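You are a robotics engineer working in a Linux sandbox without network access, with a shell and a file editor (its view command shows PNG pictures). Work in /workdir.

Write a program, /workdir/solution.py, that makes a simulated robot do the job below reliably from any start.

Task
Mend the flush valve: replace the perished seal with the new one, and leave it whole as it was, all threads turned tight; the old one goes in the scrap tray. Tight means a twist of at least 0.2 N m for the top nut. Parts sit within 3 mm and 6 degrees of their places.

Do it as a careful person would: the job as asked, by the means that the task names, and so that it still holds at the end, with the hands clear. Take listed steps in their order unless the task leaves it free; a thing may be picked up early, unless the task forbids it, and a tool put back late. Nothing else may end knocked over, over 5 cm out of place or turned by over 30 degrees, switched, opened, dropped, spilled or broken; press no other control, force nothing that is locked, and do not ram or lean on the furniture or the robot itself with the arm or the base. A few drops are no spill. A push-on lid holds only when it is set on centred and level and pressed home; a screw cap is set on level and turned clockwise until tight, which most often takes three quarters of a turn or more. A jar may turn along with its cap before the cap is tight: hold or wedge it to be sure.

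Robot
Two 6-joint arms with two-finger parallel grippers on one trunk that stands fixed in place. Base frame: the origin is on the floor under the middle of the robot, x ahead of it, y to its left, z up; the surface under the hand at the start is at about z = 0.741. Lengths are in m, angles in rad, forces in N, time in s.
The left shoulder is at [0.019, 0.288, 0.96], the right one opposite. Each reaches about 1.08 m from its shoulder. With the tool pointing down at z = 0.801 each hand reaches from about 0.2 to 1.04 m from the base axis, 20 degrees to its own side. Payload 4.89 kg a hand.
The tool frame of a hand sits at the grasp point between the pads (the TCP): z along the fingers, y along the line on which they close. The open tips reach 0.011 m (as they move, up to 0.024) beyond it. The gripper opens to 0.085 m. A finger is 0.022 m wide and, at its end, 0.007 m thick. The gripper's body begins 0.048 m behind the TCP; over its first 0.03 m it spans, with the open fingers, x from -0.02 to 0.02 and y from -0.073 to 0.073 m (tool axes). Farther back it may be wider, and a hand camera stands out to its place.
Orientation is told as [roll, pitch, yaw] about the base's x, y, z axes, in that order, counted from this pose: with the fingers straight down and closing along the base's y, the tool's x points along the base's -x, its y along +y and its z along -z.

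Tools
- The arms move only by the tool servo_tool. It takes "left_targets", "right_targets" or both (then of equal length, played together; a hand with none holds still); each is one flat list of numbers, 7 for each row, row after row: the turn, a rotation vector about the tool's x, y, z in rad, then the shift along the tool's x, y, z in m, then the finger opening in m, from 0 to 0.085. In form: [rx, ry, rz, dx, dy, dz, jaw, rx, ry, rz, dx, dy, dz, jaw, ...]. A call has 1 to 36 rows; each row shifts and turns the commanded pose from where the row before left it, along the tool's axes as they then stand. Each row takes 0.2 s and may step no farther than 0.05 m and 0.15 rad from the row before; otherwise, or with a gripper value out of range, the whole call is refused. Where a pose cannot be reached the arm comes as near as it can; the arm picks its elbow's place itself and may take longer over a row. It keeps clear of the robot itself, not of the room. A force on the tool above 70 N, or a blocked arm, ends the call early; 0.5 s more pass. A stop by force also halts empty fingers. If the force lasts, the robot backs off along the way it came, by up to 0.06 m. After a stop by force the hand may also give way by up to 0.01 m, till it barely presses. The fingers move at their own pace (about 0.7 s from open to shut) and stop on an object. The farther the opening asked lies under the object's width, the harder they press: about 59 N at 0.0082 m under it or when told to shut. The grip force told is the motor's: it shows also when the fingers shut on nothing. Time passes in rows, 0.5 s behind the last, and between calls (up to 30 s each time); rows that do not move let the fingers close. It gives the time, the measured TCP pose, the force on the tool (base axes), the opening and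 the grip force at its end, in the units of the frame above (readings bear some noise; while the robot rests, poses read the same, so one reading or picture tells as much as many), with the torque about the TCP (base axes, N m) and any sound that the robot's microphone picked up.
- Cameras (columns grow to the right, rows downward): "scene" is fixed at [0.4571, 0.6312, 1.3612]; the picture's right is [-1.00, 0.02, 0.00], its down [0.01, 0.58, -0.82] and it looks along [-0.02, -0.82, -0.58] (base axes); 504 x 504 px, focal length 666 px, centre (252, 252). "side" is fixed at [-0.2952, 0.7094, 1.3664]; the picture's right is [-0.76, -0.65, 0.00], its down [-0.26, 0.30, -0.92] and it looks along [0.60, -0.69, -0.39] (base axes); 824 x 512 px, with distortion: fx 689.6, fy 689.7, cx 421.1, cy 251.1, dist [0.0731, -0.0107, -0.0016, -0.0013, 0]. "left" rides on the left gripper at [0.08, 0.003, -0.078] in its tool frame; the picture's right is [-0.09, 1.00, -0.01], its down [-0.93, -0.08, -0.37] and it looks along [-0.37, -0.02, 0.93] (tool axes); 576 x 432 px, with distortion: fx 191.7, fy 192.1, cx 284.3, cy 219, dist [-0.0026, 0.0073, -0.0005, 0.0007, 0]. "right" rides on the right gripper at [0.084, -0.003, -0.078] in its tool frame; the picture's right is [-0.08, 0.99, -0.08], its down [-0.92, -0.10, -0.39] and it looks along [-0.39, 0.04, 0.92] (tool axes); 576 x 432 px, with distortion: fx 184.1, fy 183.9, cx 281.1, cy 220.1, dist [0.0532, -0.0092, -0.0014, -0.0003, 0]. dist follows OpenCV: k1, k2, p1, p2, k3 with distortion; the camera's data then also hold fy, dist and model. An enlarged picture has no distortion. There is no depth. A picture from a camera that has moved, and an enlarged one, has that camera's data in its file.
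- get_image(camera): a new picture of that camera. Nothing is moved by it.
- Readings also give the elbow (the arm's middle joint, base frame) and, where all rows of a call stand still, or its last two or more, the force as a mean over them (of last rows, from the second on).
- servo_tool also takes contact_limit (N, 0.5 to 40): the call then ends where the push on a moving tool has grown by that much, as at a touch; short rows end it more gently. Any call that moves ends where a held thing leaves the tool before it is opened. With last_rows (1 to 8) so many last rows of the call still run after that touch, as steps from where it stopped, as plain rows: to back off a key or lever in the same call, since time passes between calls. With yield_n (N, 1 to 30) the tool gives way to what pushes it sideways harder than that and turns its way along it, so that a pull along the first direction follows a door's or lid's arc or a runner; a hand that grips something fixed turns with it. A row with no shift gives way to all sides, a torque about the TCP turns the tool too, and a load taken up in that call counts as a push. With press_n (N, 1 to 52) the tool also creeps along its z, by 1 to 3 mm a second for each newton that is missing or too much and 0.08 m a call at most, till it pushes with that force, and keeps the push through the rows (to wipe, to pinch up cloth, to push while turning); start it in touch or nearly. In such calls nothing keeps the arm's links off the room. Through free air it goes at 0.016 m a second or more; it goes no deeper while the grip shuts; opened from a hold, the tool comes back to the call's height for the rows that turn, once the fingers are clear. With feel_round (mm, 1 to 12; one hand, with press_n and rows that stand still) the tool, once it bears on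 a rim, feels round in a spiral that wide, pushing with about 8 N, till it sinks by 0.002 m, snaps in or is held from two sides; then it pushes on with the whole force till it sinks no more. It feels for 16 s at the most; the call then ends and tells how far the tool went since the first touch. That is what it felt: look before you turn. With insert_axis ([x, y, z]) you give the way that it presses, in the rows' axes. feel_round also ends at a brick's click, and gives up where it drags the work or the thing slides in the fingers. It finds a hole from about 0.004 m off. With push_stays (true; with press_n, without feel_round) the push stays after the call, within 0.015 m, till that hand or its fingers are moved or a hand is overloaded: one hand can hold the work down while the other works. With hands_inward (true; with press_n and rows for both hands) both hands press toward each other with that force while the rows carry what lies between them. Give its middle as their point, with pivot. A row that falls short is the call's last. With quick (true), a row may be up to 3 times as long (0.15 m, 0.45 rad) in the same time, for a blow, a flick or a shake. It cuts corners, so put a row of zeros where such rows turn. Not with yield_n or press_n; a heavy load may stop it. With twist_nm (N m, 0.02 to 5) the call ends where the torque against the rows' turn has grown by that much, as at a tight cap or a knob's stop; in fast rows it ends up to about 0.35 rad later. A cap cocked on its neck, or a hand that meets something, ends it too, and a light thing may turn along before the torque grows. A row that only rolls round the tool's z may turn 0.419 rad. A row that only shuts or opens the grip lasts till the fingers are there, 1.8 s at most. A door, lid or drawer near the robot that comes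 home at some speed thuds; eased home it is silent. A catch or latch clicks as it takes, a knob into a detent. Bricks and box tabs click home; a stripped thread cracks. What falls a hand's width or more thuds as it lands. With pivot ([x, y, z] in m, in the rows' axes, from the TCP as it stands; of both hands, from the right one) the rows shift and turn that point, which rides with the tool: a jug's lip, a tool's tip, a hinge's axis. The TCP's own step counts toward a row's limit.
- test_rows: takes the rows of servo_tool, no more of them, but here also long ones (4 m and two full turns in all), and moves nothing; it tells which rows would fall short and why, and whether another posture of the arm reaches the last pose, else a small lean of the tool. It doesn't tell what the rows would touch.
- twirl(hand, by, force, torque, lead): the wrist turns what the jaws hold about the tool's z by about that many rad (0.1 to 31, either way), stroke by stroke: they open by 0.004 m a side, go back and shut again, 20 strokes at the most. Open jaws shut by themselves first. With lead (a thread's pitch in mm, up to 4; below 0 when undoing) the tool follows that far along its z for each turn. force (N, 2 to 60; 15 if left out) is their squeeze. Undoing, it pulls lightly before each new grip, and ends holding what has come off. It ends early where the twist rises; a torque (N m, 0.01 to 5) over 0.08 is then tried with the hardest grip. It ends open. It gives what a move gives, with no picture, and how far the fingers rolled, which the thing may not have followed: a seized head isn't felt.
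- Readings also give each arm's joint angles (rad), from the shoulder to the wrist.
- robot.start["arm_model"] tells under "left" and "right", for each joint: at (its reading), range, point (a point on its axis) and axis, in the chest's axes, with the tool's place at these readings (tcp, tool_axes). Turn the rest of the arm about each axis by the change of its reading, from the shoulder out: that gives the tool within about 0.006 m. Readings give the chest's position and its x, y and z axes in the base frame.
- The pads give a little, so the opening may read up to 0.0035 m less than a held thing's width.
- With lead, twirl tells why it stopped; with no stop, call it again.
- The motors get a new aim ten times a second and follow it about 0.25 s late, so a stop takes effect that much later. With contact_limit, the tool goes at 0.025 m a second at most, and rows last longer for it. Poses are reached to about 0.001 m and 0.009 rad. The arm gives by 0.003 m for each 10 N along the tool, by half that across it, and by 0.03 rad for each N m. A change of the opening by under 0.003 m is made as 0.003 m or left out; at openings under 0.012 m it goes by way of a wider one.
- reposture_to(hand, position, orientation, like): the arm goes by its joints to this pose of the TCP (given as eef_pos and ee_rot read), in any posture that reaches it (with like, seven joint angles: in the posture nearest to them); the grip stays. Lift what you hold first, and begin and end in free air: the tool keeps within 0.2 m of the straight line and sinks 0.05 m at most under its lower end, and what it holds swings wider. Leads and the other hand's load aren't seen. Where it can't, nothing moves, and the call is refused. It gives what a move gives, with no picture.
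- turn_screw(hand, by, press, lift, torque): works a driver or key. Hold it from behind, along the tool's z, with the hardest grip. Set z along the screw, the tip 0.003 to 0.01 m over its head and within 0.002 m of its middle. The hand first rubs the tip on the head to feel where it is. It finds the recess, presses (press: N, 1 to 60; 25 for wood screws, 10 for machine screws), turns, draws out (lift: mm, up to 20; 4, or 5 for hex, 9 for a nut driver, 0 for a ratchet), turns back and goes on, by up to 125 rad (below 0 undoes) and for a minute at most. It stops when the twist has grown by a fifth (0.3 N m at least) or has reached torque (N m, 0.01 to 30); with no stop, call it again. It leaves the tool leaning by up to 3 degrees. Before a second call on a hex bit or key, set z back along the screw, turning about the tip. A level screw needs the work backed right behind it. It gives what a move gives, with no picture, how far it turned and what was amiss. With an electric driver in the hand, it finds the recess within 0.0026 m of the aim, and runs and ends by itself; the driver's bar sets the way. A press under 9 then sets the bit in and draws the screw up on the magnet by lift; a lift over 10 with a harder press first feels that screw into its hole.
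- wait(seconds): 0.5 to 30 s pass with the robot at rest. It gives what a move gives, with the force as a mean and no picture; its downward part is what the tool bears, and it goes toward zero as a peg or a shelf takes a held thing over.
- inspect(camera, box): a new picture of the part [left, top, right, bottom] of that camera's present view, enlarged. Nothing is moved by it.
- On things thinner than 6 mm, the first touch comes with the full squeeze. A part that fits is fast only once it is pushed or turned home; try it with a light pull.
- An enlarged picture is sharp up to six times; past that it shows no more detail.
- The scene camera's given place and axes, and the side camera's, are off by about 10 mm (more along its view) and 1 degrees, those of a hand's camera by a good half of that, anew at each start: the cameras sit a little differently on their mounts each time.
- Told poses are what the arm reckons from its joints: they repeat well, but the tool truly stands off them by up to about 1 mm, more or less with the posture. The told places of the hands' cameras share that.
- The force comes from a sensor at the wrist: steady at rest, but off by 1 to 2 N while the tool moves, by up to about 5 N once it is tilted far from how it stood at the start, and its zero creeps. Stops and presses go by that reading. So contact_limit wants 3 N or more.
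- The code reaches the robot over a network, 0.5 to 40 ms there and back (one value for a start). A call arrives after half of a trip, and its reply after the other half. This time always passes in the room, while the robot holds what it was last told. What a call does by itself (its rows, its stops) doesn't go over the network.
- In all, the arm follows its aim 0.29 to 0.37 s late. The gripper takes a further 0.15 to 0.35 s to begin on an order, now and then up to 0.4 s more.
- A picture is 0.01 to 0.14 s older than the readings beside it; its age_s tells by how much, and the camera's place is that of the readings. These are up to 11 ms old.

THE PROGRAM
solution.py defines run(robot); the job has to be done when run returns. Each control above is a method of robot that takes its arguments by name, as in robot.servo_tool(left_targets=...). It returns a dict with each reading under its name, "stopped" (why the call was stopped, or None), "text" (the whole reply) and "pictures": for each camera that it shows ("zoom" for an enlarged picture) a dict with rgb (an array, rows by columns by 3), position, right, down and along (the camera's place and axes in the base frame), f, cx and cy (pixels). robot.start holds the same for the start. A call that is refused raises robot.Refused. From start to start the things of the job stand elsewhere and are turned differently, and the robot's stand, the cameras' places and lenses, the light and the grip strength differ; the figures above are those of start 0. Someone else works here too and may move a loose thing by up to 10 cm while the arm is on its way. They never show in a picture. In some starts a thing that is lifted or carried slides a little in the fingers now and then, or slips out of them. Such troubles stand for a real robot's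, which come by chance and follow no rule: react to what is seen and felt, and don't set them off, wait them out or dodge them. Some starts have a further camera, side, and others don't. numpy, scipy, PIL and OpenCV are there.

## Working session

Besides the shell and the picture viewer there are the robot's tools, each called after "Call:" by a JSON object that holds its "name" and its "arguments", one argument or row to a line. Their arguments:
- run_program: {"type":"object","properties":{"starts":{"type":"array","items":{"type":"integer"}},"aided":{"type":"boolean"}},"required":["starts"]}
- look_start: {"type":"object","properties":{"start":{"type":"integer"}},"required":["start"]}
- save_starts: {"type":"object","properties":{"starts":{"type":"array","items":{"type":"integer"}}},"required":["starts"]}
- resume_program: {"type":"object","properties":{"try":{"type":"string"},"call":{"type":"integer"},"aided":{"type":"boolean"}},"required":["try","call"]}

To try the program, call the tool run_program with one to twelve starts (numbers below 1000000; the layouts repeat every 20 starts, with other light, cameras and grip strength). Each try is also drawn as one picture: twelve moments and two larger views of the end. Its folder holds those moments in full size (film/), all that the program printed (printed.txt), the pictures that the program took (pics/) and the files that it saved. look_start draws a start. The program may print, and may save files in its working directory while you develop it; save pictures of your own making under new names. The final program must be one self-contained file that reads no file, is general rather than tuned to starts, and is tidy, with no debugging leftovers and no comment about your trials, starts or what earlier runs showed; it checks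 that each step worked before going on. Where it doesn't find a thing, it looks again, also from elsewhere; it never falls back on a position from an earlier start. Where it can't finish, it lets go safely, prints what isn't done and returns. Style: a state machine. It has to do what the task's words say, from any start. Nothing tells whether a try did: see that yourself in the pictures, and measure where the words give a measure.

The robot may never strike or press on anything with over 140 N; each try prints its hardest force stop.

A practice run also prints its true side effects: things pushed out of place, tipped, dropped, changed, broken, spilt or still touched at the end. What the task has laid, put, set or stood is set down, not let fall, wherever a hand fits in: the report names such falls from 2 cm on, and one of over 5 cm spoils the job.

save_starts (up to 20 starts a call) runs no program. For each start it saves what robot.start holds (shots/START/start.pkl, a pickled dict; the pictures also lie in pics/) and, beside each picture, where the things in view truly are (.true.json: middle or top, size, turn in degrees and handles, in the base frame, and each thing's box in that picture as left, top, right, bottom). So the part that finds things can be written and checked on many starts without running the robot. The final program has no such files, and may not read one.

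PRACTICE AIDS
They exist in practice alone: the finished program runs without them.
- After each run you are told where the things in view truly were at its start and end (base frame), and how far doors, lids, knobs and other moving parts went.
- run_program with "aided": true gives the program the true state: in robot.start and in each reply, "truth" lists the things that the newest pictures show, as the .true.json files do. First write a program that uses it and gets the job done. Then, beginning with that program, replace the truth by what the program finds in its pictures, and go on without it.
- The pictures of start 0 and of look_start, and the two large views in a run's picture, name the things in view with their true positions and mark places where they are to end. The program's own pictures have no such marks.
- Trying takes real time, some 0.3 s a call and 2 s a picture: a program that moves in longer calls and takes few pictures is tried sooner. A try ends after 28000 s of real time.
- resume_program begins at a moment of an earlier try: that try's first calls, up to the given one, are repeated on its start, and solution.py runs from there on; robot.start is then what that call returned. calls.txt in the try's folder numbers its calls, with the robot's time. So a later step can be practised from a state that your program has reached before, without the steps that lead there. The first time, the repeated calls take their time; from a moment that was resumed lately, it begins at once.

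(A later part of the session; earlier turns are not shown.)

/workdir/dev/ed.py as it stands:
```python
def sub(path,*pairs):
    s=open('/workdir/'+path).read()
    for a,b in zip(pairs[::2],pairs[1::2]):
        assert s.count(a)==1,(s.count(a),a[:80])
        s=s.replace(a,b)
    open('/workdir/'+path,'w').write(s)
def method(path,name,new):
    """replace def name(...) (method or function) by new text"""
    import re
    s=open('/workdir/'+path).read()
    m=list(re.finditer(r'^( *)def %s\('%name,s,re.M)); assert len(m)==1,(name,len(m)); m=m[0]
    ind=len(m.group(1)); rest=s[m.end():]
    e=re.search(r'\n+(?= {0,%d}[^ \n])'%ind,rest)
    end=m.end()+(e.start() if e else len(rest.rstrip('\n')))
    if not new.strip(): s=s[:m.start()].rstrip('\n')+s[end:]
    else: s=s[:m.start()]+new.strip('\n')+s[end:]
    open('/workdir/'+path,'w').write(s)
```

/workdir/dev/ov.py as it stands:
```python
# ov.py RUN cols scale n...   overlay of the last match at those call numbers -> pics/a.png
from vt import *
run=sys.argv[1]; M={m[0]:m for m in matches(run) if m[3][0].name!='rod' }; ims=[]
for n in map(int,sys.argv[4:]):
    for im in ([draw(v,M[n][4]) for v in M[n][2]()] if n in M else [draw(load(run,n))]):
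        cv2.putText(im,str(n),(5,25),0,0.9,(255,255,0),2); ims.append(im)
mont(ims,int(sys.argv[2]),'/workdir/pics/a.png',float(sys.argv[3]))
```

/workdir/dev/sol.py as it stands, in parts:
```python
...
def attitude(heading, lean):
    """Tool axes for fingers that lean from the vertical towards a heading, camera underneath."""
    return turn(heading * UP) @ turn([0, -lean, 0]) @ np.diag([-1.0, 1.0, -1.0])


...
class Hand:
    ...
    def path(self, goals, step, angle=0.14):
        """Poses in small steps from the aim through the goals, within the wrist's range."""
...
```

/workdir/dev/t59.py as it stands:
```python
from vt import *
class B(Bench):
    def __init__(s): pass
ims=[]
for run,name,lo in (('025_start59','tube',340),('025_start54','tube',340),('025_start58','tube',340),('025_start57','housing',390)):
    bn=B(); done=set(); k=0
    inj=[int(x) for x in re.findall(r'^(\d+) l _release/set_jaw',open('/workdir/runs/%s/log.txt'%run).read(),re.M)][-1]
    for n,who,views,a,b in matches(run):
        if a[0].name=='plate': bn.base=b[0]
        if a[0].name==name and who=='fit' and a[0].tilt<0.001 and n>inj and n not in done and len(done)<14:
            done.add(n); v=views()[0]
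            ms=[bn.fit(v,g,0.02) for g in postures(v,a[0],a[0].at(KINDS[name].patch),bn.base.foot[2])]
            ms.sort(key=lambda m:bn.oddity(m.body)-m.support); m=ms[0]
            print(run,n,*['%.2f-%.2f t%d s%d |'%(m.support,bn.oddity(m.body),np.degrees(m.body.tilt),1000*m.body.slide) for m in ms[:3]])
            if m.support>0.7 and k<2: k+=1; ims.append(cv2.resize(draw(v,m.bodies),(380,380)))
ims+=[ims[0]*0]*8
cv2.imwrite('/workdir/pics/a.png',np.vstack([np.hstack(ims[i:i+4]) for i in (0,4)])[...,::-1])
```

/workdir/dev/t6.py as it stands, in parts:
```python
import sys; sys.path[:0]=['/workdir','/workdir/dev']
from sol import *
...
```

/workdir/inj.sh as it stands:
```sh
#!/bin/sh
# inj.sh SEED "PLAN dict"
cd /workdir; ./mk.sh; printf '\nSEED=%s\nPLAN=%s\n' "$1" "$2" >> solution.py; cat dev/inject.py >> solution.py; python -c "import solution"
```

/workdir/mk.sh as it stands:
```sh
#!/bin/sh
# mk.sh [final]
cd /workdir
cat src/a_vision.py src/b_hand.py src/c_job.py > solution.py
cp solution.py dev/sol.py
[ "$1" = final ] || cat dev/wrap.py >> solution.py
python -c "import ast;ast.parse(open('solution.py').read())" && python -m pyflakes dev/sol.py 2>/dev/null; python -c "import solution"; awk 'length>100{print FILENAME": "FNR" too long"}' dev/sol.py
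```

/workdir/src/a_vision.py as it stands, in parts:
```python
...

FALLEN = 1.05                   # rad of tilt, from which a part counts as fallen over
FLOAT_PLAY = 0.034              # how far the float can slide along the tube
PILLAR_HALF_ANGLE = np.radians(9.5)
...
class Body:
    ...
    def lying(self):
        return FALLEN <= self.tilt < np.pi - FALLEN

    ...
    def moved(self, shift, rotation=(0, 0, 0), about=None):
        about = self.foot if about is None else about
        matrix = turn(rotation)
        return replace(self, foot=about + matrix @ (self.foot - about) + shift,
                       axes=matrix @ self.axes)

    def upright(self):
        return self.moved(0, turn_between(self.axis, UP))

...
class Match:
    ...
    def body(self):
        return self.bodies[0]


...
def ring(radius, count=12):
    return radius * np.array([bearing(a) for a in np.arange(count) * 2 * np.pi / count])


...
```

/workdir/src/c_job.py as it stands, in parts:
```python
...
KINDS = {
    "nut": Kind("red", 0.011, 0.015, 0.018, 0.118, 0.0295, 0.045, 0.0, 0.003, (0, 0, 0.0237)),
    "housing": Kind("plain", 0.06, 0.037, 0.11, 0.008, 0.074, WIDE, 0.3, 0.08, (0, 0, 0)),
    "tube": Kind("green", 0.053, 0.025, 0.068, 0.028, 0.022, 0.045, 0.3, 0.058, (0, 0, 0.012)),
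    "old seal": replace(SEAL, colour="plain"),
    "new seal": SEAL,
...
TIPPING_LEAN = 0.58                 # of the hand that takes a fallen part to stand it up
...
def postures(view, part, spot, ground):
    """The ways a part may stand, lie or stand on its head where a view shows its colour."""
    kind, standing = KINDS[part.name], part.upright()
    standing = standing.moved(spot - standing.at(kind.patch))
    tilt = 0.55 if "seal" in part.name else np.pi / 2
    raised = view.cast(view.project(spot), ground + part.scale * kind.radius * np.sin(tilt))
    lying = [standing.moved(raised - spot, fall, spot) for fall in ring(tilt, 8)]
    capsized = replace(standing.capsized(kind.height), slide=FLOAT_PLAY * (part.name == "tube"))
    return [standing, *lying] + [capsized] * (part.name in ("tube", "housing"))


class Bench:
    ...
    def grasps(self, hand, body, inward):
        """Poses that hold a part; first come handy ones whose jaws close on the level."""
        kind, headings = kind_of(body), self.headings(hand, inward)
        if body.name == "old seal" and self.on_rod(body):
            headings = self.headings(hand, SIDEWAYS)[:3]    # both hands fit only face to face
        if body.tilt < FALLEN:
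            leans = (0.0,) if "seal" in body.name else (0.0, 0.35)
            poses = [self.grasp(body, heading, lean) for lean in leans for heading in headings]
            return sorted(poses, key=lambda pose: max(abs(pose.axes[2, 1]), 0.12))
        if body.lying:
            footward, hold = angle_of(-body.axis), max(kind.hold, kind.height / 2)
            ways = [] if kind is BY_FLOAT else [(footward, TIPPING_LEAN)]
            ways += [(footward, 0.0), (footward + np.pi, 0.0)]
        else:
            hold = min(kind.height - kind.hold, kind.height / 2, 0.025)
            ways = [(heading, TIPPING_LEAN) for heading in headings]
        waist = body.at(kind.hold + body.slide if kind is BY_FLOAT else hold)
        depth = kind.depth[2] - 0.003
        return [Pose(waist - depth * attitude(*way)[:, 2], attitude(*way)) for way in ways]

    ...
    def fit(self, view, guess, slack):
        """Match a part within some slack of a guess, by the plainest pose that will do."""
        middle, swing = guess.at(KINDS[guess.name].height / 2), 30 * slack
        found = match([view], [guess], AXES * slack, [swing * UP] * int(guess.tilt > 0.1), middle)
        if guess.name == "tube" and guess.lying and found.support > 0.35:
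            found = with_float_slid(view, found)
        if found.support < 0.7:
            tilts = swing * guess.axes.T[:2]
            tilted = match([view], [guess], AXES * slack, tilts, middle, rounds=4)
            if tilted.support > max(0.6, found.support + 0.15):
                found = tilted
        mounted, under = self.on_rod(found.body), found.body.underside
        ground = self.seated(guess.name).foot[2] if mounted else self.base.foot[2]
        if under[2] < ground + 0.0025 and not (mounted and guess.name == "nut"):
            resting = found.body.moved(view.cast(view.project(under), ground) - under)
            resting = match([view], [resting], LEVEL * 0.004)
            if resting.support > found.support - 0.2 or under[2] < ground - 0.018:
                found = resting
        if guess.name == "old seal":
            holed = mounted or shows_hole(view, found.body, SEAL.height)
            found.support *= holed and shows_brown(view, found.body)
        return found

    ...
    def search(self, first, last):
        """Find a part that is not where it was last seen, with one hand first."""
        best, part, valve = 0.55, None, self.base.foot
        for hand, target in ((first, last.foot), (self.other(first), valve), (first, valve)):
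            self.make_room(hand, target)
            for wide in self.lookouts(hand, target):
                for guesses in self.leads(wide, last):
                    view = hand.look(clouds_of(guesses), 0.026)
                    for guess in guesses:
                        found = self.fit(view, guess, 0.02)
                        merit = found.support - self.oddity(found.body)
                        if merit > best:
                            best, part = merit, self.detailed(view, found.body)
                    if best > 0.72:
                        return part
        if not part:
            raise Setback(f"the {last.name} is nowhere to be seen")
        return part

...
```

```bash
cd /workdir; L=$(grep -n "INJECTED" runs/026_start62/log.txt | tail -1 | cut -d: -f1); sed -n "$((L-3)),\$p" runs/026_start62/log.txt | grep -v "stand_by\|r attempt\|r let_go\|housing" | cut -c1-170 | head -75 | tail -62;  L=$(grep -n "INJECTED" runs/026_start61/log.txt | tail -1 | cut -d: -f1); sed -n "$((L-3)),\$p" runs/026_start61/log.txt | grep -v "stand_by\|r attempt\|r let_go\|housing" | cut -c1-170 | head -24
```

```text
162 pic left
163 pic left
165 l _travel/travel t223 [380.9 217.9 1031.7] F[-0.2 0.5 -0.2] M0.04 g45.6  
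166 pic left
167 pic left
168 pic left
169 pic left
170 pic left
172 l _travel/travel t229 [348.6 155.5 1031.8] F[-0.4 0.8 -0.3] M-0.03 g45.6  
173 pic left
174 pic left
   match fit tube sup 0.74 d[-12.6 12.0 0.5] tilt 90.0 ERR[-1.0 -0.0 3.7] ttilt 90
   match centred bare tube sup 0.77 d[-0.0 0.1 0.0] tilt 90.0 ERR[-1.9 0.1 6.1] ttilt 90
== park_tube t229 real 402
176 l _travel/travel t233 [389.6 6.7 896.5] F[-0.2 0.9 -0.7] M0.00 g85.2  
177 pic left
178 l approach/settle t234 [389.7 8.1 896.4] F[-0.5 1.0 -0.8] M-0.01 g85.2  
179 l approach/settle t235 [389.5 8.0 895.3] F[-0.6 0.9 -0.7] M-0.01 g85.2  
180 l approach/feel t239 [389.4 7.3 830.7] F[0.0 1.1 -0.7] M-0.02 g85.2  
181 pic left
182 l approach/settle t240 [389.4 7.2 830.8] F[-0.4 0.7 -0.8] M-0.01 g85.2  
183 l shut/set_jaw t241 [389.3 7.3 831.1] F[-0.4 1.2 -0.3] M-0.01 g73.6  
188 pic left
191 l let_go/set_jaw t255 [400.2 -231.2 831.2] F[-0.1 0.7 -0.7] M-0.01 g85.2  
192 l leave/lift t257 [401.0 -231.7 895.9] F[-0.2 0.8 -1.0] M-0.02 g85.2  
196 l _travel/travel t264 [330.3 48.1 832.2] F[-1.3 0.6 -0.2] M-0.17 g45.2  
197 pic left
   match fit tube sup 0.92 d[1.0 -0.9 -3.5] tilt 90.0 ERR[-0.7 -0.9 2.5] ttilt 90
   match fit tube sup 0.91 d[0.0 -0.0 0.0] tilt 90.0 ERR[-1.0 -1.5 3.1] ttilt 90
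   match centred bare tube sup 0.29 d[0.0 -0.0 0.0] tilt 90.0 ERR[-1.0 -1.6 3.1] ttilt 90
198 l approach/settle t266 [332.1 44.9 829.1] F[-1.4 0.7 -0.2] M-0.16 g45.2  
199 l approach/settle t267 [331.1 45.7 828.1] F[-1.3 0.6 -0.2] M-0.14 g45.2  
200 l approach/feel t270 [331.5 45.4 783.0] F[-1.3 0.7 -0.2] M-0.13 g45.2  
201 pic left
   match fit tube sup 0.88 d[1.1 1.3 -1.0] tilt 90.0 ERR[0.1 -0.3 2.1] ttilt 90
   match fit tube sup 0.61 d[0.6 -0.9 0.0] tilt 90.0 ERR[13.9 24.5 3.1] ttilt 90
   match centred bare tube sup 0.96 d[0.0 0.0 0.0] tilt 90.0 ERR[14.7 28.3 2.1] ttilt 90
202 l approach/settle t272 [347.3 75.9 782.8] F[-1.9 0.4 0.0] M-0.17 g45.2   {ft tube [357 94 773] y-26 t90} {e float [363 106 774] y-26 t90}
203 l approach/settle t273 [347.2 75.6 782.1] F[-1.5 0.7 0.0] M-0.17 g45.2  
204 l shut/set_jaw t274 [347.2 75.6 782.1] F[-1.5 0.7 -0.1] M-0.17 g34.4   {ft tube [363 95 773] y-25 t91} {e float [368 107 774] y-25 t90}
205 l shut/set_jaw t276 [347.2 75.6 782.2] F[-1.5 0.7 -0.1] M-0.15 g45.2  
!! SETBACK Setback('the left fingers shut to 0.034 m, not 0.050 m')
== recover t276 real 461
207 l attempt/recover t279 [347.2 75.6 782.1] F[-1.5 0.7 -0.2] M-0.19 g45.2  
208 l let_go/set_jaw t280 [347.2 75.6 782.1] F[-1.5 0.7 -0.2] M-0.17 g45.2  
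== park_tube t285 real 468
213 l _travel/travel t290 [355.4 90.3 831.8] F[0.1 -0.1 0.1] M0.01 g70.4  
214 pic left
   match fit tube sup 0.38 d[4.8 4.3 -9.7] tilt 90.0 ERR[5.3 9.3 -7.6] ttilt 91
   match fit tube sup 0.27 d[1.9 -3.4 2.3] tilt 103.6 ERR[1.2 3.2 -3.6] ttilt 91
   match fit tube sup 0.76 d[-0.4 -2.5 0.0] tilt 90.0 ERR[-0.8 -0.5 3.1] ttilt 91
   match centred bare tube sup 0.75 d[-0.0 -0.0 0.0] tilt 90.0 ERR[-0.8 -0.5 3.1] ttilt 91
216 l _travel/travel t294 [350.7 68.0 828.8] F[-1.3 0.6 0.0] M-0.16 g45.2  
217 pic left
   match fit tube sup 0.89 d[0.4 -0.0 -0.7] tilt 90.0 ERR[-0.5 -0.5 2.4] ttilt 91
   match fit tube sup 0.76 d[-0.0 -0.2 0.0] tilt 90.0 ERR[-0.9 -1.5 3.1] ttilt 91
   match centred bare tube sup 0.78 d[-0.0 -0.0 0.0] tilt 90.0 ERR[-0.9 -1.5 3.1] ttilt 91
218 l approach/settle t296 [349.6 66.9 829.0] F[-1.4 0.8 -0.1] M-0.16 g45.2  
219 l approach/settle t297 [349.8 67.2 827.9] F[-1.4 0.8 0.1] M-0.17 g45.2  
220 l approach/feel t300 [350.0 67.6 782.9] F[-1.4 0.6 0.0] M-0.15 g45.2  
221 pic left
   match fit tube sup 0.86 d[1.3 1.9 -1.0] tilt 90.0 ERR[0.1 0.5 2.1] ttilt 91
183 l let_go/set_jaw t244 [677.6 219.2 896.4] F[0.5 0.6 -0.5] M0.01 g32.6   {ft tube [634 135 770] y-10 t132} {e float [639 144 780] y0 t133}
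184 l _release/lift t245 [677.0 219.5 946.6] F[0.5 0.8 -1.1] M-0.04 g32.6   {e float [640 145 780] y0 t131}
185 l _release/set_jaw t247 [677.0 219.5 946.6] F[0.7 0.8 -1.2] M-0.04 g4.8  
!! SETBACK Setback('INJECTED')
== recover t247 real 451
187 l attempt/recover t249 [677.0 219.5 946.6] F[0.7 0.8 -1.2] M-0.04 g4.8  
188 l let_go/set_jaw t251 [677.1 219.5 946.6] F[0.7 0.8 -1.2] M-0.04 g44.8  
189 l let_go/set_jaw t252 [677.0 219.5 946.6] F[0.7 0.8 -1.2] M-0.04 g44.8  
194 l _travel/travel t256 [672.2 223.8 984.4] F[0.5 0.2 -0.7] M0.00 g44.8  
195 pic left
196 pic left
197 pic left
198 pic left
199 pic left
201 l _travel/travel t260 [674.2 277.2 1034.4] F[1.0 0.5 -0.7] M-0.02 g44.8  
202 pic left
203 pic left
204 pic left
205 pic left
206 pic left
208 l _travel/travel t265 [640.1 216.1 1034.5] F[0.2 0.8 -0.3] M-0.01 g44.8  
209 pic left
210 pic left
211 pic left
```

```bash
cd /workdir; cat > /tmp/e.py <<'EOF'
import sys; sys.path.insert(0,'/workdir/dev')
from ed import *
sub('src/c_job.py',
'''        if guess.name == "tube" and guess.lying and found.support > 0.35:
''','''        if guess.name == "tube" and guess.lying and slack > 0.005 and 0.35 < found.support < 0.8:
''',
'''    kind, standing = KINDS[part.name], part.upright()
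''','''    kind, standing = KINDS[part.name], replace(part.upright(), slide=0.0)
''',
'''    lying = [standing.moved(raised - spot, fall, spot) for fall in ring(tilt, 8)]
    capsized = replace(standing.capsized(kind.height), slide=FLOAT_PLAY * (part.name == "tube"))
    return [standing, *lying] + [capsized] * (part.name in ("tube", "housing"))
''','''    guesses = [standing, *(standing.moved(raised - spot, fall, spot) for fall in ring(tilt, 8))]
    if part.name == "housing":
        guesses.append(standing.capsized(kind.height))
    if part.name == "tube":
        tube = replace(standing.capsized(kind.height), slide=FLOAT_PLAY)
        guesses += [tube, *(tube.moved(spot - tube.foot, fall) for fall in ring(0.87, 8))]
    return guesses
''')
sub('src/a_vision.py','FALLEN <= self.tilt < np.pi - FALLEN','FALLEN <= self.tilt < CAPSIZED',
'''FALLEN = 1.05                   # rad of tilt, from which a part counts as fallen over
''','''FALLEN, CAPSIZED = 1.05, 2.5    # rad of tilt, from which a part lies or stands on its head
''')
EOF
python /tmp/e.py; ./inj.sh 8 "{'park_housing':2,'park_tube':3,'stop':'park_tube'}"
```

```text
(no output)
```

Call:
{"name": "run_program", "arguments": {
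  "starts": [61,62,67,69,70,71,73,74],
  "aided": true
}}

```text
start 61: the program ran to its end; ended at 2792 s after 3281 calls; force stops 0; side effects: fv housing on the floor; fv housing is still touched; picture: runs/027_start61/film.png
truly, at the start (base frame, m): new seal middle [0.866, 0.204, 0.769], turned -85.0 degrees; lift tube middle [0.824, -0.005, 0.815], turned -89.0 degrees; valve float middle [0.824, -0.005, 0.8], turned -89.0 degrees; valve housing middle [0.824, -0.005, 0.816], turned -89.0 degrees; top nut middle [0.824, -0.005, 0.878], turned -89.0 degrees; perished seal middle [0.824, -0.005, 0.779], turned -89.0 degrees; scrap top [0.865, -0.2, 0.758], turned 33.0 degrees
truly, at the end (base frame, m): new seal middle [0.866, 0.204, 0.769], turned -85.0 degrees; lift tube middle [0.825, -0.006, 0.815], turned -88.0 degrees; valve float middle [0.826, -0.006, 0.8], turned -88.0 degrees; valve housing middle [0.155, 0.124, 0.098], turned -146.0 degrees; top nut middle [0.67, -0.034, 0.763], turned -32.0 degrees; perished seal middle [0.825, -0.005, 0.779], turned -88.0 degrees; scrap top [0.865, -0.2, 0.758], turned 33.0 degrees; scrap tray middle [0.865, -0.2, 0.766], turned 33.0 degrees; yellow t-shirt middle [0.995, 0.433, 0.77], its own corners (two of the hem, then the upper outer ends) [[0.932, 0.45, 0.744], [0.962, 0.363, 0.744], [0.993, 0.337, 0.743], [0.949, 0.514, 0.743]], the middle of its top edge [1.095, 0.415, 0.744], 20% lying open; flush valve base middle [0.825, -0.005, 0.817], turned -88.0 degrees; valve board middle [0.786, -0.006, 0.754], turned -89.0 degrees; fire extinguisher middle [1.018, -0.558, 0.907], turned -179.0 degrees
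Setback while trying to take off the housing: INJECTED
Setback while trying to take off the housing: the housing does not show from close by
Setback while trying to take off the housing: the housing does not show from close by
Setback while trying to take off the housing: the housing does not show from close by
Setback while trying to take off the housing: the housing does not show from close by
Setback while trying to take off the housing: the housing does not show from close by
Setback while trying to take off the housing: the housing does not show from close by
Setback while trying to take off the housing: the housing does not show from close by
Setback while trying to take off the housing: the housing does not show from close by
Not done: take off the housing; take off the tube and the float; pull off the old seal; put the old seal in the scrap tray; start the new seal on the rod; push the new seal home; put back the tube and the float; put back the housing; start the nut on its thread; turn the housing as it was; tighten the nut; inspect the work

start 62: the program ran to its end; ended at 3028 s after 3365 calls; force stops 0; side effects: none; picture: runs/027_start62/film.png
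truly, at the start (base frame, m): new seal middle [0.561, 0.224, 0.765], turned -101.0 degrees; lift tube middle [0.53, 0.014, 0.812], turned -87.0 degrees; valve float middle [0.53, 0.014, 0.797], turned -87.0 degrees; valve housing middle [0.53, 0.014, 0.813], turned -87.0 degrees; top nut middle [0.53, 0.014, 0.877], turned -4.0 degrees; perished seal middle [0.53, 0.014, 0.775], turned -87.0 degrees; scrap top [0.568, -0.19, 0.754], turned 175.0 degrees; scrap tray middle [0.568, -0.19, 0.762], turned 175.0 degrees; flush valve base middle [0.53, 0.014, 0.814], turned -87.0 degrees; valve board middle [0.491, 0.012, 0.75], turned -87.0 degrees; valve leaflet middle [0.77, 0.024, 0.87], turned -92.0 degrees
truly, at the end (base frame, m): new seal middle [0.561, 0.224, 0.765], turned -101.0 degrees; lift tube middle [0.53, 0.014, 0.812], turned -87.0 degrees; valve float middle [0.53, 0.014, 0.797], turned -87.0 degrees; valve housing middle [0.085, -0.18, 0.083], turned 102.0 degrees; top nut middle [0.415, -0.12, 0.759], turned -175.0 degrees; perished seal middle [0.53, 0.014, 0.775], turned -87.0 degrees; scrap top [0.568, -0.19, 0.754], turned 175.0 degrees; scrap tray middle [0.568, -0.19, 0.762], turned 175.0 degrees; yellow t-shirt middle [0.689, 0.457, 0.765], its own corners (two of the hem, then the upper outer ends) [[0.626, 0.472, 0.739], [0.658, 0.386, 0.739], [0.69, 0.36, 0.738], [0.641, 0.537, 0.738]], the middle of its top edge [0.79, 0.441, 0.739], 20% lying open; flush valve base middle [0.53, 0.014, 0.814], turned -87.0 degrees; fire extinguisher middle [0.736, -0.53, 0.905], turned -177.0 degrees; valve board middle [0.491, 0.012, 0.75], turned -87.0 degrees
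Setback while trying to take off the housing: INJECTED
Setback while trying to take off the housing: INJECTED
Setback while trying to take off the housing: the housing does not show from close by
Setback while trying to take off the housing: the housing is nowhere to be seen
Setback while trying to take off the housing: the housing does not show from close by
Setback while trying to take off the housing: the housing does not show from close by
Setback while trying to take off the housing: the housing does not show from close by
Setback while trying to take off the housing: the housing does not show from close by
Setback while trying to take off the housing: the housing does not show from close by
Setback while trying to take off the housing: the housing does not show from close by
Not done: take off the housing; take off the tube and the float; pull off the old seal; put the old seal in the scrap tray; start the new seal on the rod; push the new seal home; put back the tube and the float; put back the housing; start the nut on its thread; turn the housing as it was; tighten the nut; inspect the work

start 67: the program ran to its end; ended at 2699 s after 3287 calls; force stops 0; side effects: fv housing on the floor; picture: runs/027_start67/film.png
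truly, at the start (base frame, m): new seal middle [0.699, 0.208, 0.761], turned 83.0 degrees; lift tube middle [0.632, 0.003, 0.807], turned -97.0 degrees; valve float middle [0.632, 0.003, 0.792], turned -97.0 degrees; valve housing middle [0.632, 0.003, 0.808], turned -97.0 degrees; top nut middle [0.632, 0.003, 0.872], turned -97.0 degrees; perished seal middle [0.632, 0.003, 0.77], turned -97.0 degrees; scrap top [0.641, -0.213, 0.75], turned -64.0 degrees; scrap tray middle [0.641, -0.213, 0.759], turned -64.0 degrees; flush valve base middle [0.632, 0.003, 0.809], turned -97.0 degrees; valve board middle [0.592, 0.008, 0.745], turned -97.0 degrees; valve leaflet middle [0.929, -0.078, 0.865], turned -91.0 degrees
truly, at the end (base frame, m): new seal middle [0.699, 0.208, 0.761], turned 83.0 degrees; lift tube middle [0.633, 0.003, 0.807], turned -95.0 degrees; valve float middle [0.633, 0.003, 0.792], turned -94.0 degrees; valve housing middle [0.514, -0.034, 0.029], turned -50.0 degrees; top nut middle [0.499, -0.111, 0.755], turned -43.0 degrees; perished seal middle [0.632, 0.004, 0.77], turned -96.0 degrees; scrap top [0.641, -0.213, 0.75], turned -64.0 degrees; scrap tray middle [0.641, -0.213, 0.759], turned -64.0 degrees; yellow t-shirt middle [0.863, 0.413, 0.761], its own corners (two of the hem, then the upper outer ends) [[0.802, 0.438, 0.734], [0.82, 0.348, 0.734], [0.847, 0.318, 0.734], [0.829, 0.5, 0.734]], the middle of its top edge [0.959, 0.38, 0.734], 20% lying open; flush valve base middle [0.632, 0.004, 0.809], turned -96.0 degrees; fire extinguisher middle [0.744, -0.566, 0.901], turned 173.0 degrees; valve board middle [0.592, 0.008, 0.745], turned -97.0 degrees
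Setback while trying to take off the housing: INJECTED
Setback while trying to take off the housing: the housing does not show from close by
Setback while trying to take off the housing: the housing does not show from close by
Setback while trying to take off the housing: the housing does not show from close by
Setback while trying to take off the housing: the housing does not show from close by
Setback while trying to take off the housing: the housing does not show from close by
Setback while trying to take off the housing: the housing does not show from close by
Setback while trying to take off the housing: the housing does not show from close by
Setback while trying to take off the housing: the housing does not show from close by
Not done: take off the housing; take off the tube and the float; pull off the old seal; put the old seal in the scrap tray; start the new seal on the rod; push the new seal home; put back the tube and the float; put back the housing; start the nut on its thread; turn the housing as it was; tighten the nut; inspect the work

start 69: the program ran to its end; ended at 412 s after 312 calls; force stops 0; side effects: none; picture: runs/027_start69/film.png
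truly, at the start (base frame, m): new seal middle [0.6, 0.073, 0.771], turned 82.0 degrees; lift tube middle [0.522, -0.121, 0.818], turned -99.0 degrees; valve float middle [0.522, -0.121, 0.803], turned -99.0 degrees; valve housing middle [0.522, -0.121, 0.819], turned -99.0 degrees; top nut middle [0.522, -0.121, 0.882], turned -99.0 degrees; perished seal middle [0.522, -0.121, 0.781], turned -99.0 degrees; scrap top [0.509, -0.349, 0.76], turned 1.0 degrees; scrap tray middle [0.509, -0.349, 0.769], turned 1.0 degrees; flush valve base middle [0.522, -0.121, 0.82], turned -99.0 degrees; fire extinguisher middle [0.607, -0.698, 0.909], turned 171.0 degrees; valve board middle [0.483, -0.114, 0.756], turned -99.0 degrees
truly, at the end (base frame, m): new seal middle [0.6, 0.073, 0.771], turned 82.0 degrees; lift tube middle [0.416, 0.056, 0.79], turned -95.0 degrees; valve float middle [0.415, 0.057, 0.775], turned -90.0 degrees; valve housing middle [0.384, -0.116, 0.811], turned -105.0 degrees; top nut middle [0.383, -0.228, 0.765], turned -98.0 degrees; perished seal middle [0.522, -0.121, 0.781], turned -99.0 degrees; scrap top [0.509, -0.349, 0.76], turned 1.0 degrees; valve board middle [0.483, -0.114, 0.756], turned -99.0 degrees; flush valve base middle [0.522, -0.121, 0.82], turned -99.0 degrees; scrap tray middle [0.509, -0.349, 0.769], turned 1.0 degrees; fire extinguisher middle [0.607, -0.698, 0.909], turned 171.0 degrees; yellow t-shirt middle [0.771, 0.278, 0.771], its own corners (two of the hem, then the upper outer ends) [[0.712, 0.306, 0.745], [0.726, 0.215, 0.745], [0.751, 0.183, 0.744], [0.741, 0.366, 0.744]], the middle of its top edge [0.866, 0.241, 0.745], 20% lying open; valve leaflet middle [0.758, -0.263, 0.876], turned -105.0 degrees
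Setback while trying to take off the housing: INJECTED
Setback while trying to take off the housing: INJECTED
Setback while trying to take off the tube and the float: INJECTED
Setback while trying to take off the tube and the float: INJECTED
Setback while trying to take off the tube and the float: INJECTED
The valve is mended and the old seal is in the scrap tray.

start 70: the program ran to its end; ended at 585 s after 417 calls; force stops 0; side effects: none; picture: runs/027_start70/film.png
truly, at the start (base frame, m): new seal middle [0.687, 0.181, 0.761], turned -55.0 degrees; lift tube middle [0.749, -0.007, 0.805], turned -60.0 degrees; valve float middle [0.749, -0.007, 0.791], turned -60.0 degrees; valve housing middle [0.749, -0.007, 0.806], turned -60.0 degrees; top nut middle [0.749, -0.007, 0.868], turned 71.0 degrees; perished seal middle [0.749, -0.007, 0.77], turned -60.0 degrees; scrap top [0.863, -0.171, 0.751], turned 124.0 degrees; valve board middle [0.717, -0.026, 0.746], turned -60.0 degrees; flush valve base middle [0.749, -0.007, 0.807], turned -60.0 degrees; yellow t-shirt middle [0.687, 0.46, 0.763], its own corners (two of the hem, then the upper outer ends) [[0.624, 0.444, 0.736], [0.693, 0.383, 0.736], [0.732, 0.375, 0.736], [0.608, 0.509, 0.736]], the middle of its top edge [0.784, 0.493, 0.736], 20% lying open
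truly, at the end (base frame, m): new seal middle [0.687, 0.181, 0.761], turned -55.0 degrees; lift tube middle [0.562, 0.059, 0.779], turned -157.0 degrees; valve float middle [0.563, 0.059, 0.765], turned -170.0 degrees; valve housing middle [0.694, -0.173, 0.799], turned -78.0 degrees; top nut middle [0.623, -0.089, 0.755], turned -78.0 degrees; perished seal middle [0.749, -0.007, 0.77], turned -60.0 degrees; scrap top [0.863, -0.171, 0.751], turned 124.0 degrees; valve board middle [0.717, -0.026, 0.746], turned -60.0 degrees; flush valve base middle [0.749, -0.007, 0.807], turned -60.0 degrees; scrap tray middle [0.863, -0.171, 0.76], turned 124.0 degrees; fire extinguisher middle [1.187, -0.395, 0.9], turned -150.0 degrees; yellow t-shirt middle [0.687, 0.46, 0.763], its own corners (two of the hem, then the upper outer ends) [[0.624, 0.444, 0.736], [0.693, 0.383, 0.736], [0.732, 0.375, 0.736], [0.608, 0.509, 0.736]], the middle of its top edge [0.784, 0.493, 0.736], 20% lying open
Setback while trying to take off the housing: INJECTED
Setback while trying to take off the housing: the housing did not come down on its spot
Setback while trying to take off the housing: INJECTED
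Setback while trying to take off the tube and the float: INJECTED
Setback while trying to take off the tube and the float: INJECTED
Setback while trying to take off the tube and the float: INJECTED
The valve is mended and the old seal is in the scrap tray.

start 71: the program ran to its end; ended at 836 s after 1020 calls; force stops 0; side effects: none; picture: runs/027_start71/film.png
truly, at the start (base frame, m): new seal middle [0.549, 0.123, 0.771], turned -90.0 degrees; lift tube middle [0.481, -0.076, 0.818], turned -96.0 degrees; valve float middle [0.481, -0.076, 0.803], turned -96.0 degrees; valve housing middle [0.481, -0.076, 0.818], turned -96.0 degrees; top nut middle [0.481, -0.076, 0.883], turned 172.0 degrees; perished seal middle [0.481, -0.076, 0.781], turned -96.0 degrees; scrap top [0.479, -0.291, 0.761], turned 103.0 degrees; scrap tray middle [0.479, -0.291, 0.769], turned 103.0 degrees; flush valve base middle [0.481, -0.076, 0.82], turned -96.0 degrees; fire extinguisher middle [0.599, -0.646, 0.912], turned 174.0 degrees; valve board middle [0.442, -0.072, 0.756], turned -96.0 degrees; valve leaflet middle [0.795, -0.136, 0.877], turned -94.0 degrees; yellow t-shirt middle [0.709, 0.335, 0.772], its own corners (two of the hem, then the upper outer ends) [[0.648, 0.36, 0.746], [0.667, 0.27, 0.746], [0.694, 0.24, 0.745], [0.674, 0.422, 0.745]], the middle of its top edge [0.806, 0.303, 0.746], 20% lying open
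truly, at the end (base frame, m): new seal middle [0.549, 0.123, 0.771], turned -90.0 degrees; lift tube middle [0.482, -0.076, 0.818], turned -95.0 degrees; valve float middle [0.482, -0.076, 0.803], turned -95.0 degrees; valve housing middle [0.393, -0.035, 0.809], turned -81.0 degrees; top nut middle [0.351, -0.191, 0.765], turned -62.0 degrees; perished seal middle [0.482, -0.076, 0.781], turned -95.0 degrees; scrap top [0.479, -0.291, 0.761], turned 103.0 degrees; scrap tray middle [0.479, -0.291, 0.769], turned 103.0 degrees; yellow t-shirt middle [0.709, 0.335, 0.772], its own corners (two of the hem, then the upper outer ends) [[0.648, 0.36, 0.746], [0.667, 0.27, 0.746], [0.694, 0.24, 0.745], [0.674, 0.422, 0.745]], the middle of its top edge [0.806, 0.303, 0.746], 20% lying open; flush valve base middle [0.482, -0.076, 0.82], turned -95.0 degrees; valve board middle [0.442, -0.072, 0.756], turned -96.0 degrees; fire extinguisher middle [0.599, -0.646, 0.912], turned 174.0 degrees
Setback while trying to take off the housing: INJECTED
Setback while trying to take off the housing: the housing is nowhere to be seen
Setback while trying to take off the housing: the housing is nowhere to be seen
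Setback while trying to take off the housing: the housing is nowhere to be seen
Setback while trying to take off the housing: the housing is nowhere to be seen
Setback while trying to take off the housing: the housing is nowhere to be seen
Setback while trying to take off the housing: the housing is nowhere to be seen
Setback while trying to take off the housing: the housing is nowhere to be seen
Setback while trying to take off the housing: the housing is nowhere to be seen
Not done: take off the housing; take off the tube and the float; pull off the old seal; put the old seal in the scrap tray; start the new seal on the rod; push the new seal home; put back the tube and the float; put back the housing; start the nut on its thread; turn the housing as it was; tighten the nut; inspect the work

start 73: the program ran to its end; ended at 364 s after 296 calls; force stops 0; side effects: none; picture: runs/027_start73/film.png
truly, at the start (base frame, m): new seal middle [0.696, 0.2, 0.76], turned 85.0 degrees; lift tube middle [0.708, -0.006, 0.806], turned -75.0 degrees; valve float middle [0.708, -0.006, 0.791], turned -75.0 degrees; valve housing middle [0.708, -0.006, 0.807], turned -75.0 degrees; top nut middle [0.708, -0.006, 0.87], turned 59.0 degrees; perished seal middle [0.708, -0.006, 0.77], turned -75.0 degrees; scrap top [0.767, -0.198, 0.75], turned -144.0 degrees; scrap tray middle [0.767, -0.198, 0.759], turned -144.0 degrees
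truly, at the end (base frame, m): new seal middle [0.696, 0.2, 0.76], turned 85.0 degrees; lift tube middle [0.563, -0.009, 0.779], turned -101.0 degrees; valve float middle [0.563, -0.01, 0.764], turned -101.0 degrees; valve housing middle [0.537, 0.12, 0.799], turned -79.0 degrees; top nut middle [0.597, -0.117, 0.755], turned -104.0 degrees; perished seal middle [0.708, -0.006, 0.77], turned -75.0 degrees; scrap top [0.767, -0.198, 0.75], turned -144.0 degrees; valve board middle [0.671, -0.015, 0.745], turned -75.0 degrees; flush valve base middle [0.708, -0.006, 0.808], turned -75.0 degrees; scrap tray middle [0.767, -0.198, 0.759], turned -144.0 degrees; valve leaflet middle [0.942, 0.144, 0.866], turned -73.0 degrees; fire extinguisher middle [1.024, -0.499, 0.898], turned -165.0 degrees; dispenser board middle [0.801, 0.019, 0.524], turned -75.0 degrees
Setback while trying to take off the housing: INJECTED
Setback while trying to take off the housing: INJECTED
Setback while trying to take off the tube and the float: INJECTED
Setback while trying to take off the tube and the float: INJECTED
Setback while trying to take off the tube and the float: INJECTED
The valve is mended and the old seal is in the scrap tray.

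start 74: the program ran to its end; ended at 1683 s after 2151 calls; force stops 0; side effects: fv housing on the floor; picture: runs/027_start74/film.png
truly, at the start (base frame, m): new seal middle [0.633, 0.173, 0.771], turned 72.0 degrees; lift tube middle [0.558, -0.006, 0.814], turned -101.0 degrees; valve float middle [0.558, -0.006, 0.8], turned -101.0 degrees; valve housing middle [0.558, -0.006, 0.815], turned -101.0 degrees; top nut middle [0.558, -0.006, 0.875], turned 156.0 degrees; perished seal middle [0.558, -0.006, 0.78], turned -101.0 degrees; scrap top [0.546, -0.196, 0.761], turned -141.0 degrees; flush valve base middle [0.558, -0.006, 0.816], turned -101.0 degrees; valve board middle [0.522, 0.001, 0.756], turned -101.0 degrees; scrap tray middle [0.546, -0.196, 0.769], turned -141.0 degrees
truly, at the end (base frame, m): new seal middle [0.633, 0.173, 0.771], turned 72.0 degrees; lift tube middle [0.559, -0.006, 0.814], turned -102.0 degrees; valve float middle [0.559, -0.007, 0.8], turned -103.0 degrees; valve housing middle [0.144, 1.541, 0.039], turned 1.0 degrees; top nut middle [0.426, -0.102, 0.765], turned -28.0 degrees; perished seal middle [0.559, -0.006, 0.78], turned -101.0 degrees; scrap top [0.546, -0.196, 0.761], turned -141.0 degrees; scrap tray middle [0.546, -0.196, 0.769], turned -141.0 degrees; yellow t-shirt middle [0.823, 0.383, 0.773], its own corners (two of the hem, then the upper outer ends) [[0.765, 0.413, 0.747], [0.776, 0.322, 0.747], [0.8, 0.29, 0.746], [0.796, 0.473, 0.746]], the middle of its top edge [0.917, 0.343, 0.747], 20% lying open; flush valve base middle [0.559, -0.006, 0.816], turned -101.0 degrees; valve board middle [0.522, 0.001, 0.756], turned -101.0 degrees; fire extinguisher middle [0.629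, -0.584, 0.913], turned 169.0 degrees
Setback while trying to take off the housing: INJECTED
Setback while trying to take off the housing: the left hand was stopped: stopped in row 10 (left hand): the held thing left the tool; the commanded pose is now the measured one
Setback while trying to take off the housing: the housing does not show from close by
Setback while trying to take off the housing: the housing does not show from close by
Setback while trying to take off the housing: the housing does not show from close by
Setback while trying to take off the housing: the housing does not show from close by
Setback while trying to take off the housing: the housing does not show from close by
Setback while trying to take off the housing: the housing does not show from close by
Setback while trying to take off the housing: the housing does not show from close by
Not done: take off the housing; take off the tube and the float; pull off the old seal; put the old seal in the scrap tray; start the new seal on the rod; push the new seal home; put back the tube and the float; put back the housing; start the nut on its thread; turn the housing as it was; tighten the nut; inspect the work
```

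```bash
cd /workdir; L=$(grep -n "INJECTED" runs/027_start71/log.txt | tail -1 | cut -d: -f1); sed -n "$((L-3)),\$p" runs/027_start71/log.txt | grep -v "stand_by\|r attempt\|r let_go" | cut -c1-170 | head -32; cd dev; python ov.py 027_start71 3 0.7 137 138 139 140 141 142
```

```text
139 l let_go/set_jaw t185 [363.9 -63.7 978.4] F[0.1 -0.0 0.1] M-0.02 g84.5   heard: thud {housing [388 -39 810] y-85 t144}
140 l _release/lift t186 [363.8 -63.1 1028.4] F[-0.2 -0.6 -0.7] M0.00 g84.5   {housing [393 -35 809] y-81 t145}
141 l _release/set_jaw t187 [363.8 -63.1 1028.4] F[-0.2 -1.0 -0.9] M0.00 g56.3  
!! SETBACK Setback('INJECTED')
== recover t187 real 453
143 l attempt/recover t190 [363.8 -63.1 1028.3] F[-0.2 -1.0 -0.9] M0.00 g56.3  
144 l let_go/set_jaw t192 [363.8 -63.1 1028.4] F[-0.2 -1.1 -0.9] M-0.01 g85.1  
145 l let_go/set_jaw t193 [363.8 -63.1 1028.3] F[-0.2 -1.0 -0.9] M0.00 g85.1  
150 l _travel/travel t198 [356.3 -56.3 987.6] F[0.1 -1.7 -0.4] M0.00 g85.1  
151 pic left
152 pic left
153 pic left
154 pic left
155 pic left
157 l _travel/travel t203 [366.0 -4.2 1037.8] F[-0.1 0.0 -0.6] M-0.01 g85.1  
158 pic left
159 pic left
160 pic left
161 pic left
162 pic left
164 l _travel/travel t209 [324.5 -59.9 1037.7] F[0.1 -1.3 -0.5] M0.03 g85.1  
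165 pic left
166 pic left
167 pic left
168 pic left
169 pic left
171 l _travel/travel t213 [260.4 44.0 1107.8] F[-0.3 -0.1 0.3] M0.01 g85.1  
172 pic left
173 pic left
174 pic left
175 pic left
176 pic leftTraceback (most recent call last):
  File "/workdir/dev/ov.py", line 5, in <module>
    for im in ([draw(v,M[n][4]) for v in M[n][2]()] if n in M else [draw(load(run,n))]):
                                                                         ~~~~^^^^^^^
  File "/workdir/dev/vt.py", line 12, in load
    f=picmap(run)[int(n)] if '_' in run else glob.glob('/workdir/runs/%s*/pics/%03d_*.png'%(run,int(n)))[0]; d=json.load(open(f[:-3]+'json')); d['rgb']=cv2.imread(f)[...,::-1]; return View(d)
      ~~~~~~~~~~~^^^^^^^^
KeyError: 137
```

View /workdir/pics/a.png

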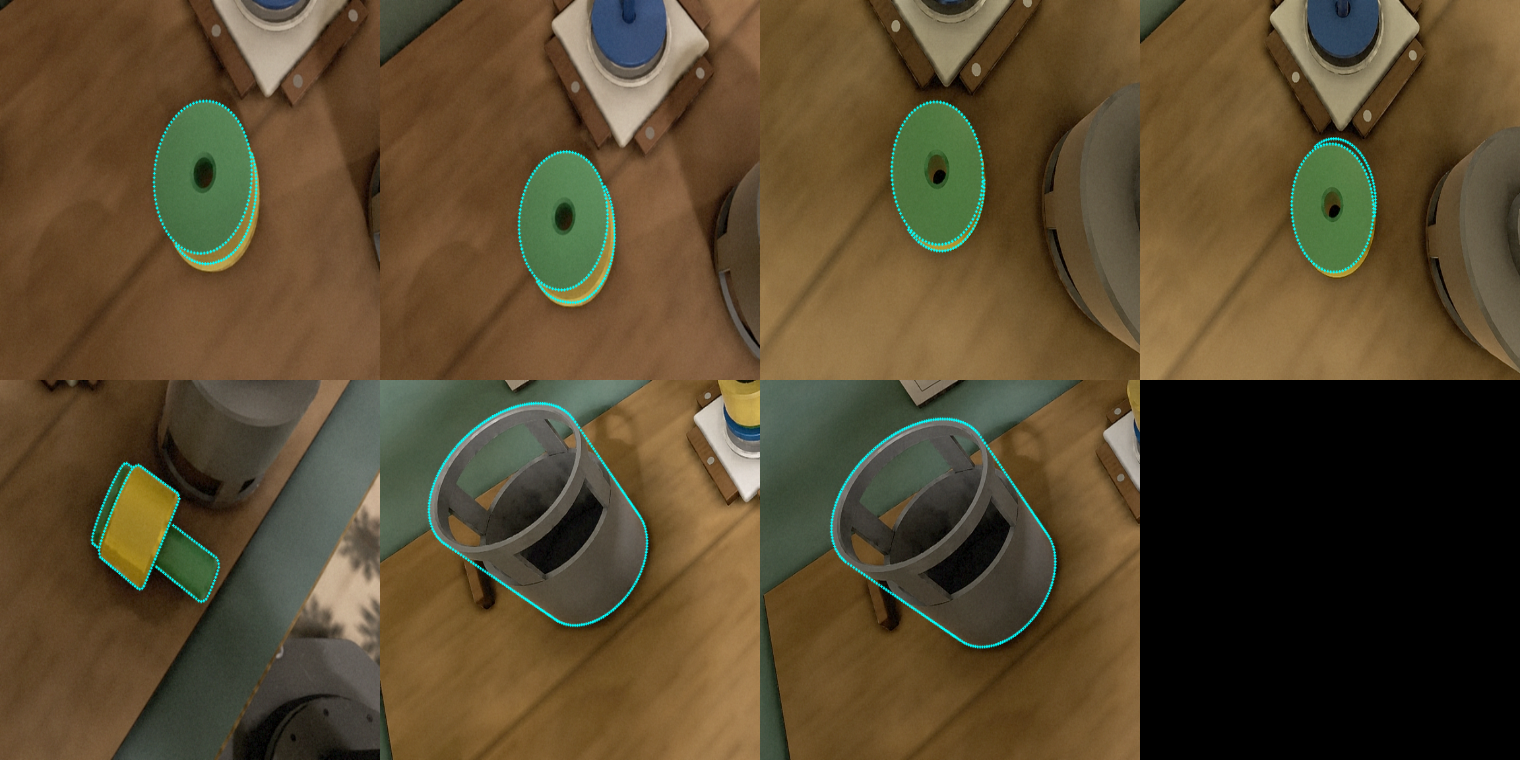

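```bash
cd /workdir; cat > /tmp/e.py <<'EOF'
import sys; sys.path.insert(0,'/workdir/dev')
from ed import *
sub('src/c_job.py',
'''    if part.name == "housing":
        guesses.append(standing.capsized(kind.height))
    if part.name == "tube":
        tube = replace(standing.capsized(kind.height), slide=FLOAT_PLAY)
        guesses += [tube, *(tube.moved(spot - tube.foot, fall) for fall in ring(0.87, 8))]
''','''    if part.name in ("housing", "tube"):
        capsized = replace(standing.capsized(kind.height), slide=FLOAT_PLAY * (part.name == "tube"))
        guesses += [capsized, *(capsized.moved(0, fall, spot) for fall in ring(0.7, 8))]
''',
'''            ways = [(heading, TIPPING_LEAN) for heading in headings]
''','''            ways = sorted([(heading, TIPPING_LEAN) for heading in headings],
                          key=lambda way: max(abs(attitude(*way)[:, 1] @ body.axis), 0.12))
''',
'best, part, valve = 0.55, None','best, part, valve = 0.62, None')
sub('src/a_vision.py','CAPSIZED = 1.05, 2.5','CAPSIZED = 1.05, 2.4')
EOF
python /tmp/e.py; ./mk.sh; cd dev; sed -i "s/^for run,name,lo in .*/for run,name,lo in (('027_start71','housing',0),('026_start61','tube',0),('027_start61','housing',0),('027_start67','housing',0)):/; s/m.support>0.7 and/m.support>0.6 and/" t59.py; timeout 570 python t59.py | awk '$3+0>0.5'
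```

```text
Traceback (most recent call last):
  File "/workdir/dev/t59.py", line 12, in <module>
    ms=[bn.fit(v,g,0.02) for g in postures(v,a[0],a[0].at(KINDS[name].patch),bn.base.foot[2])]
                                                                             ^^^^^^^
AttributeError: 'B' object has no attribute 'base'
```

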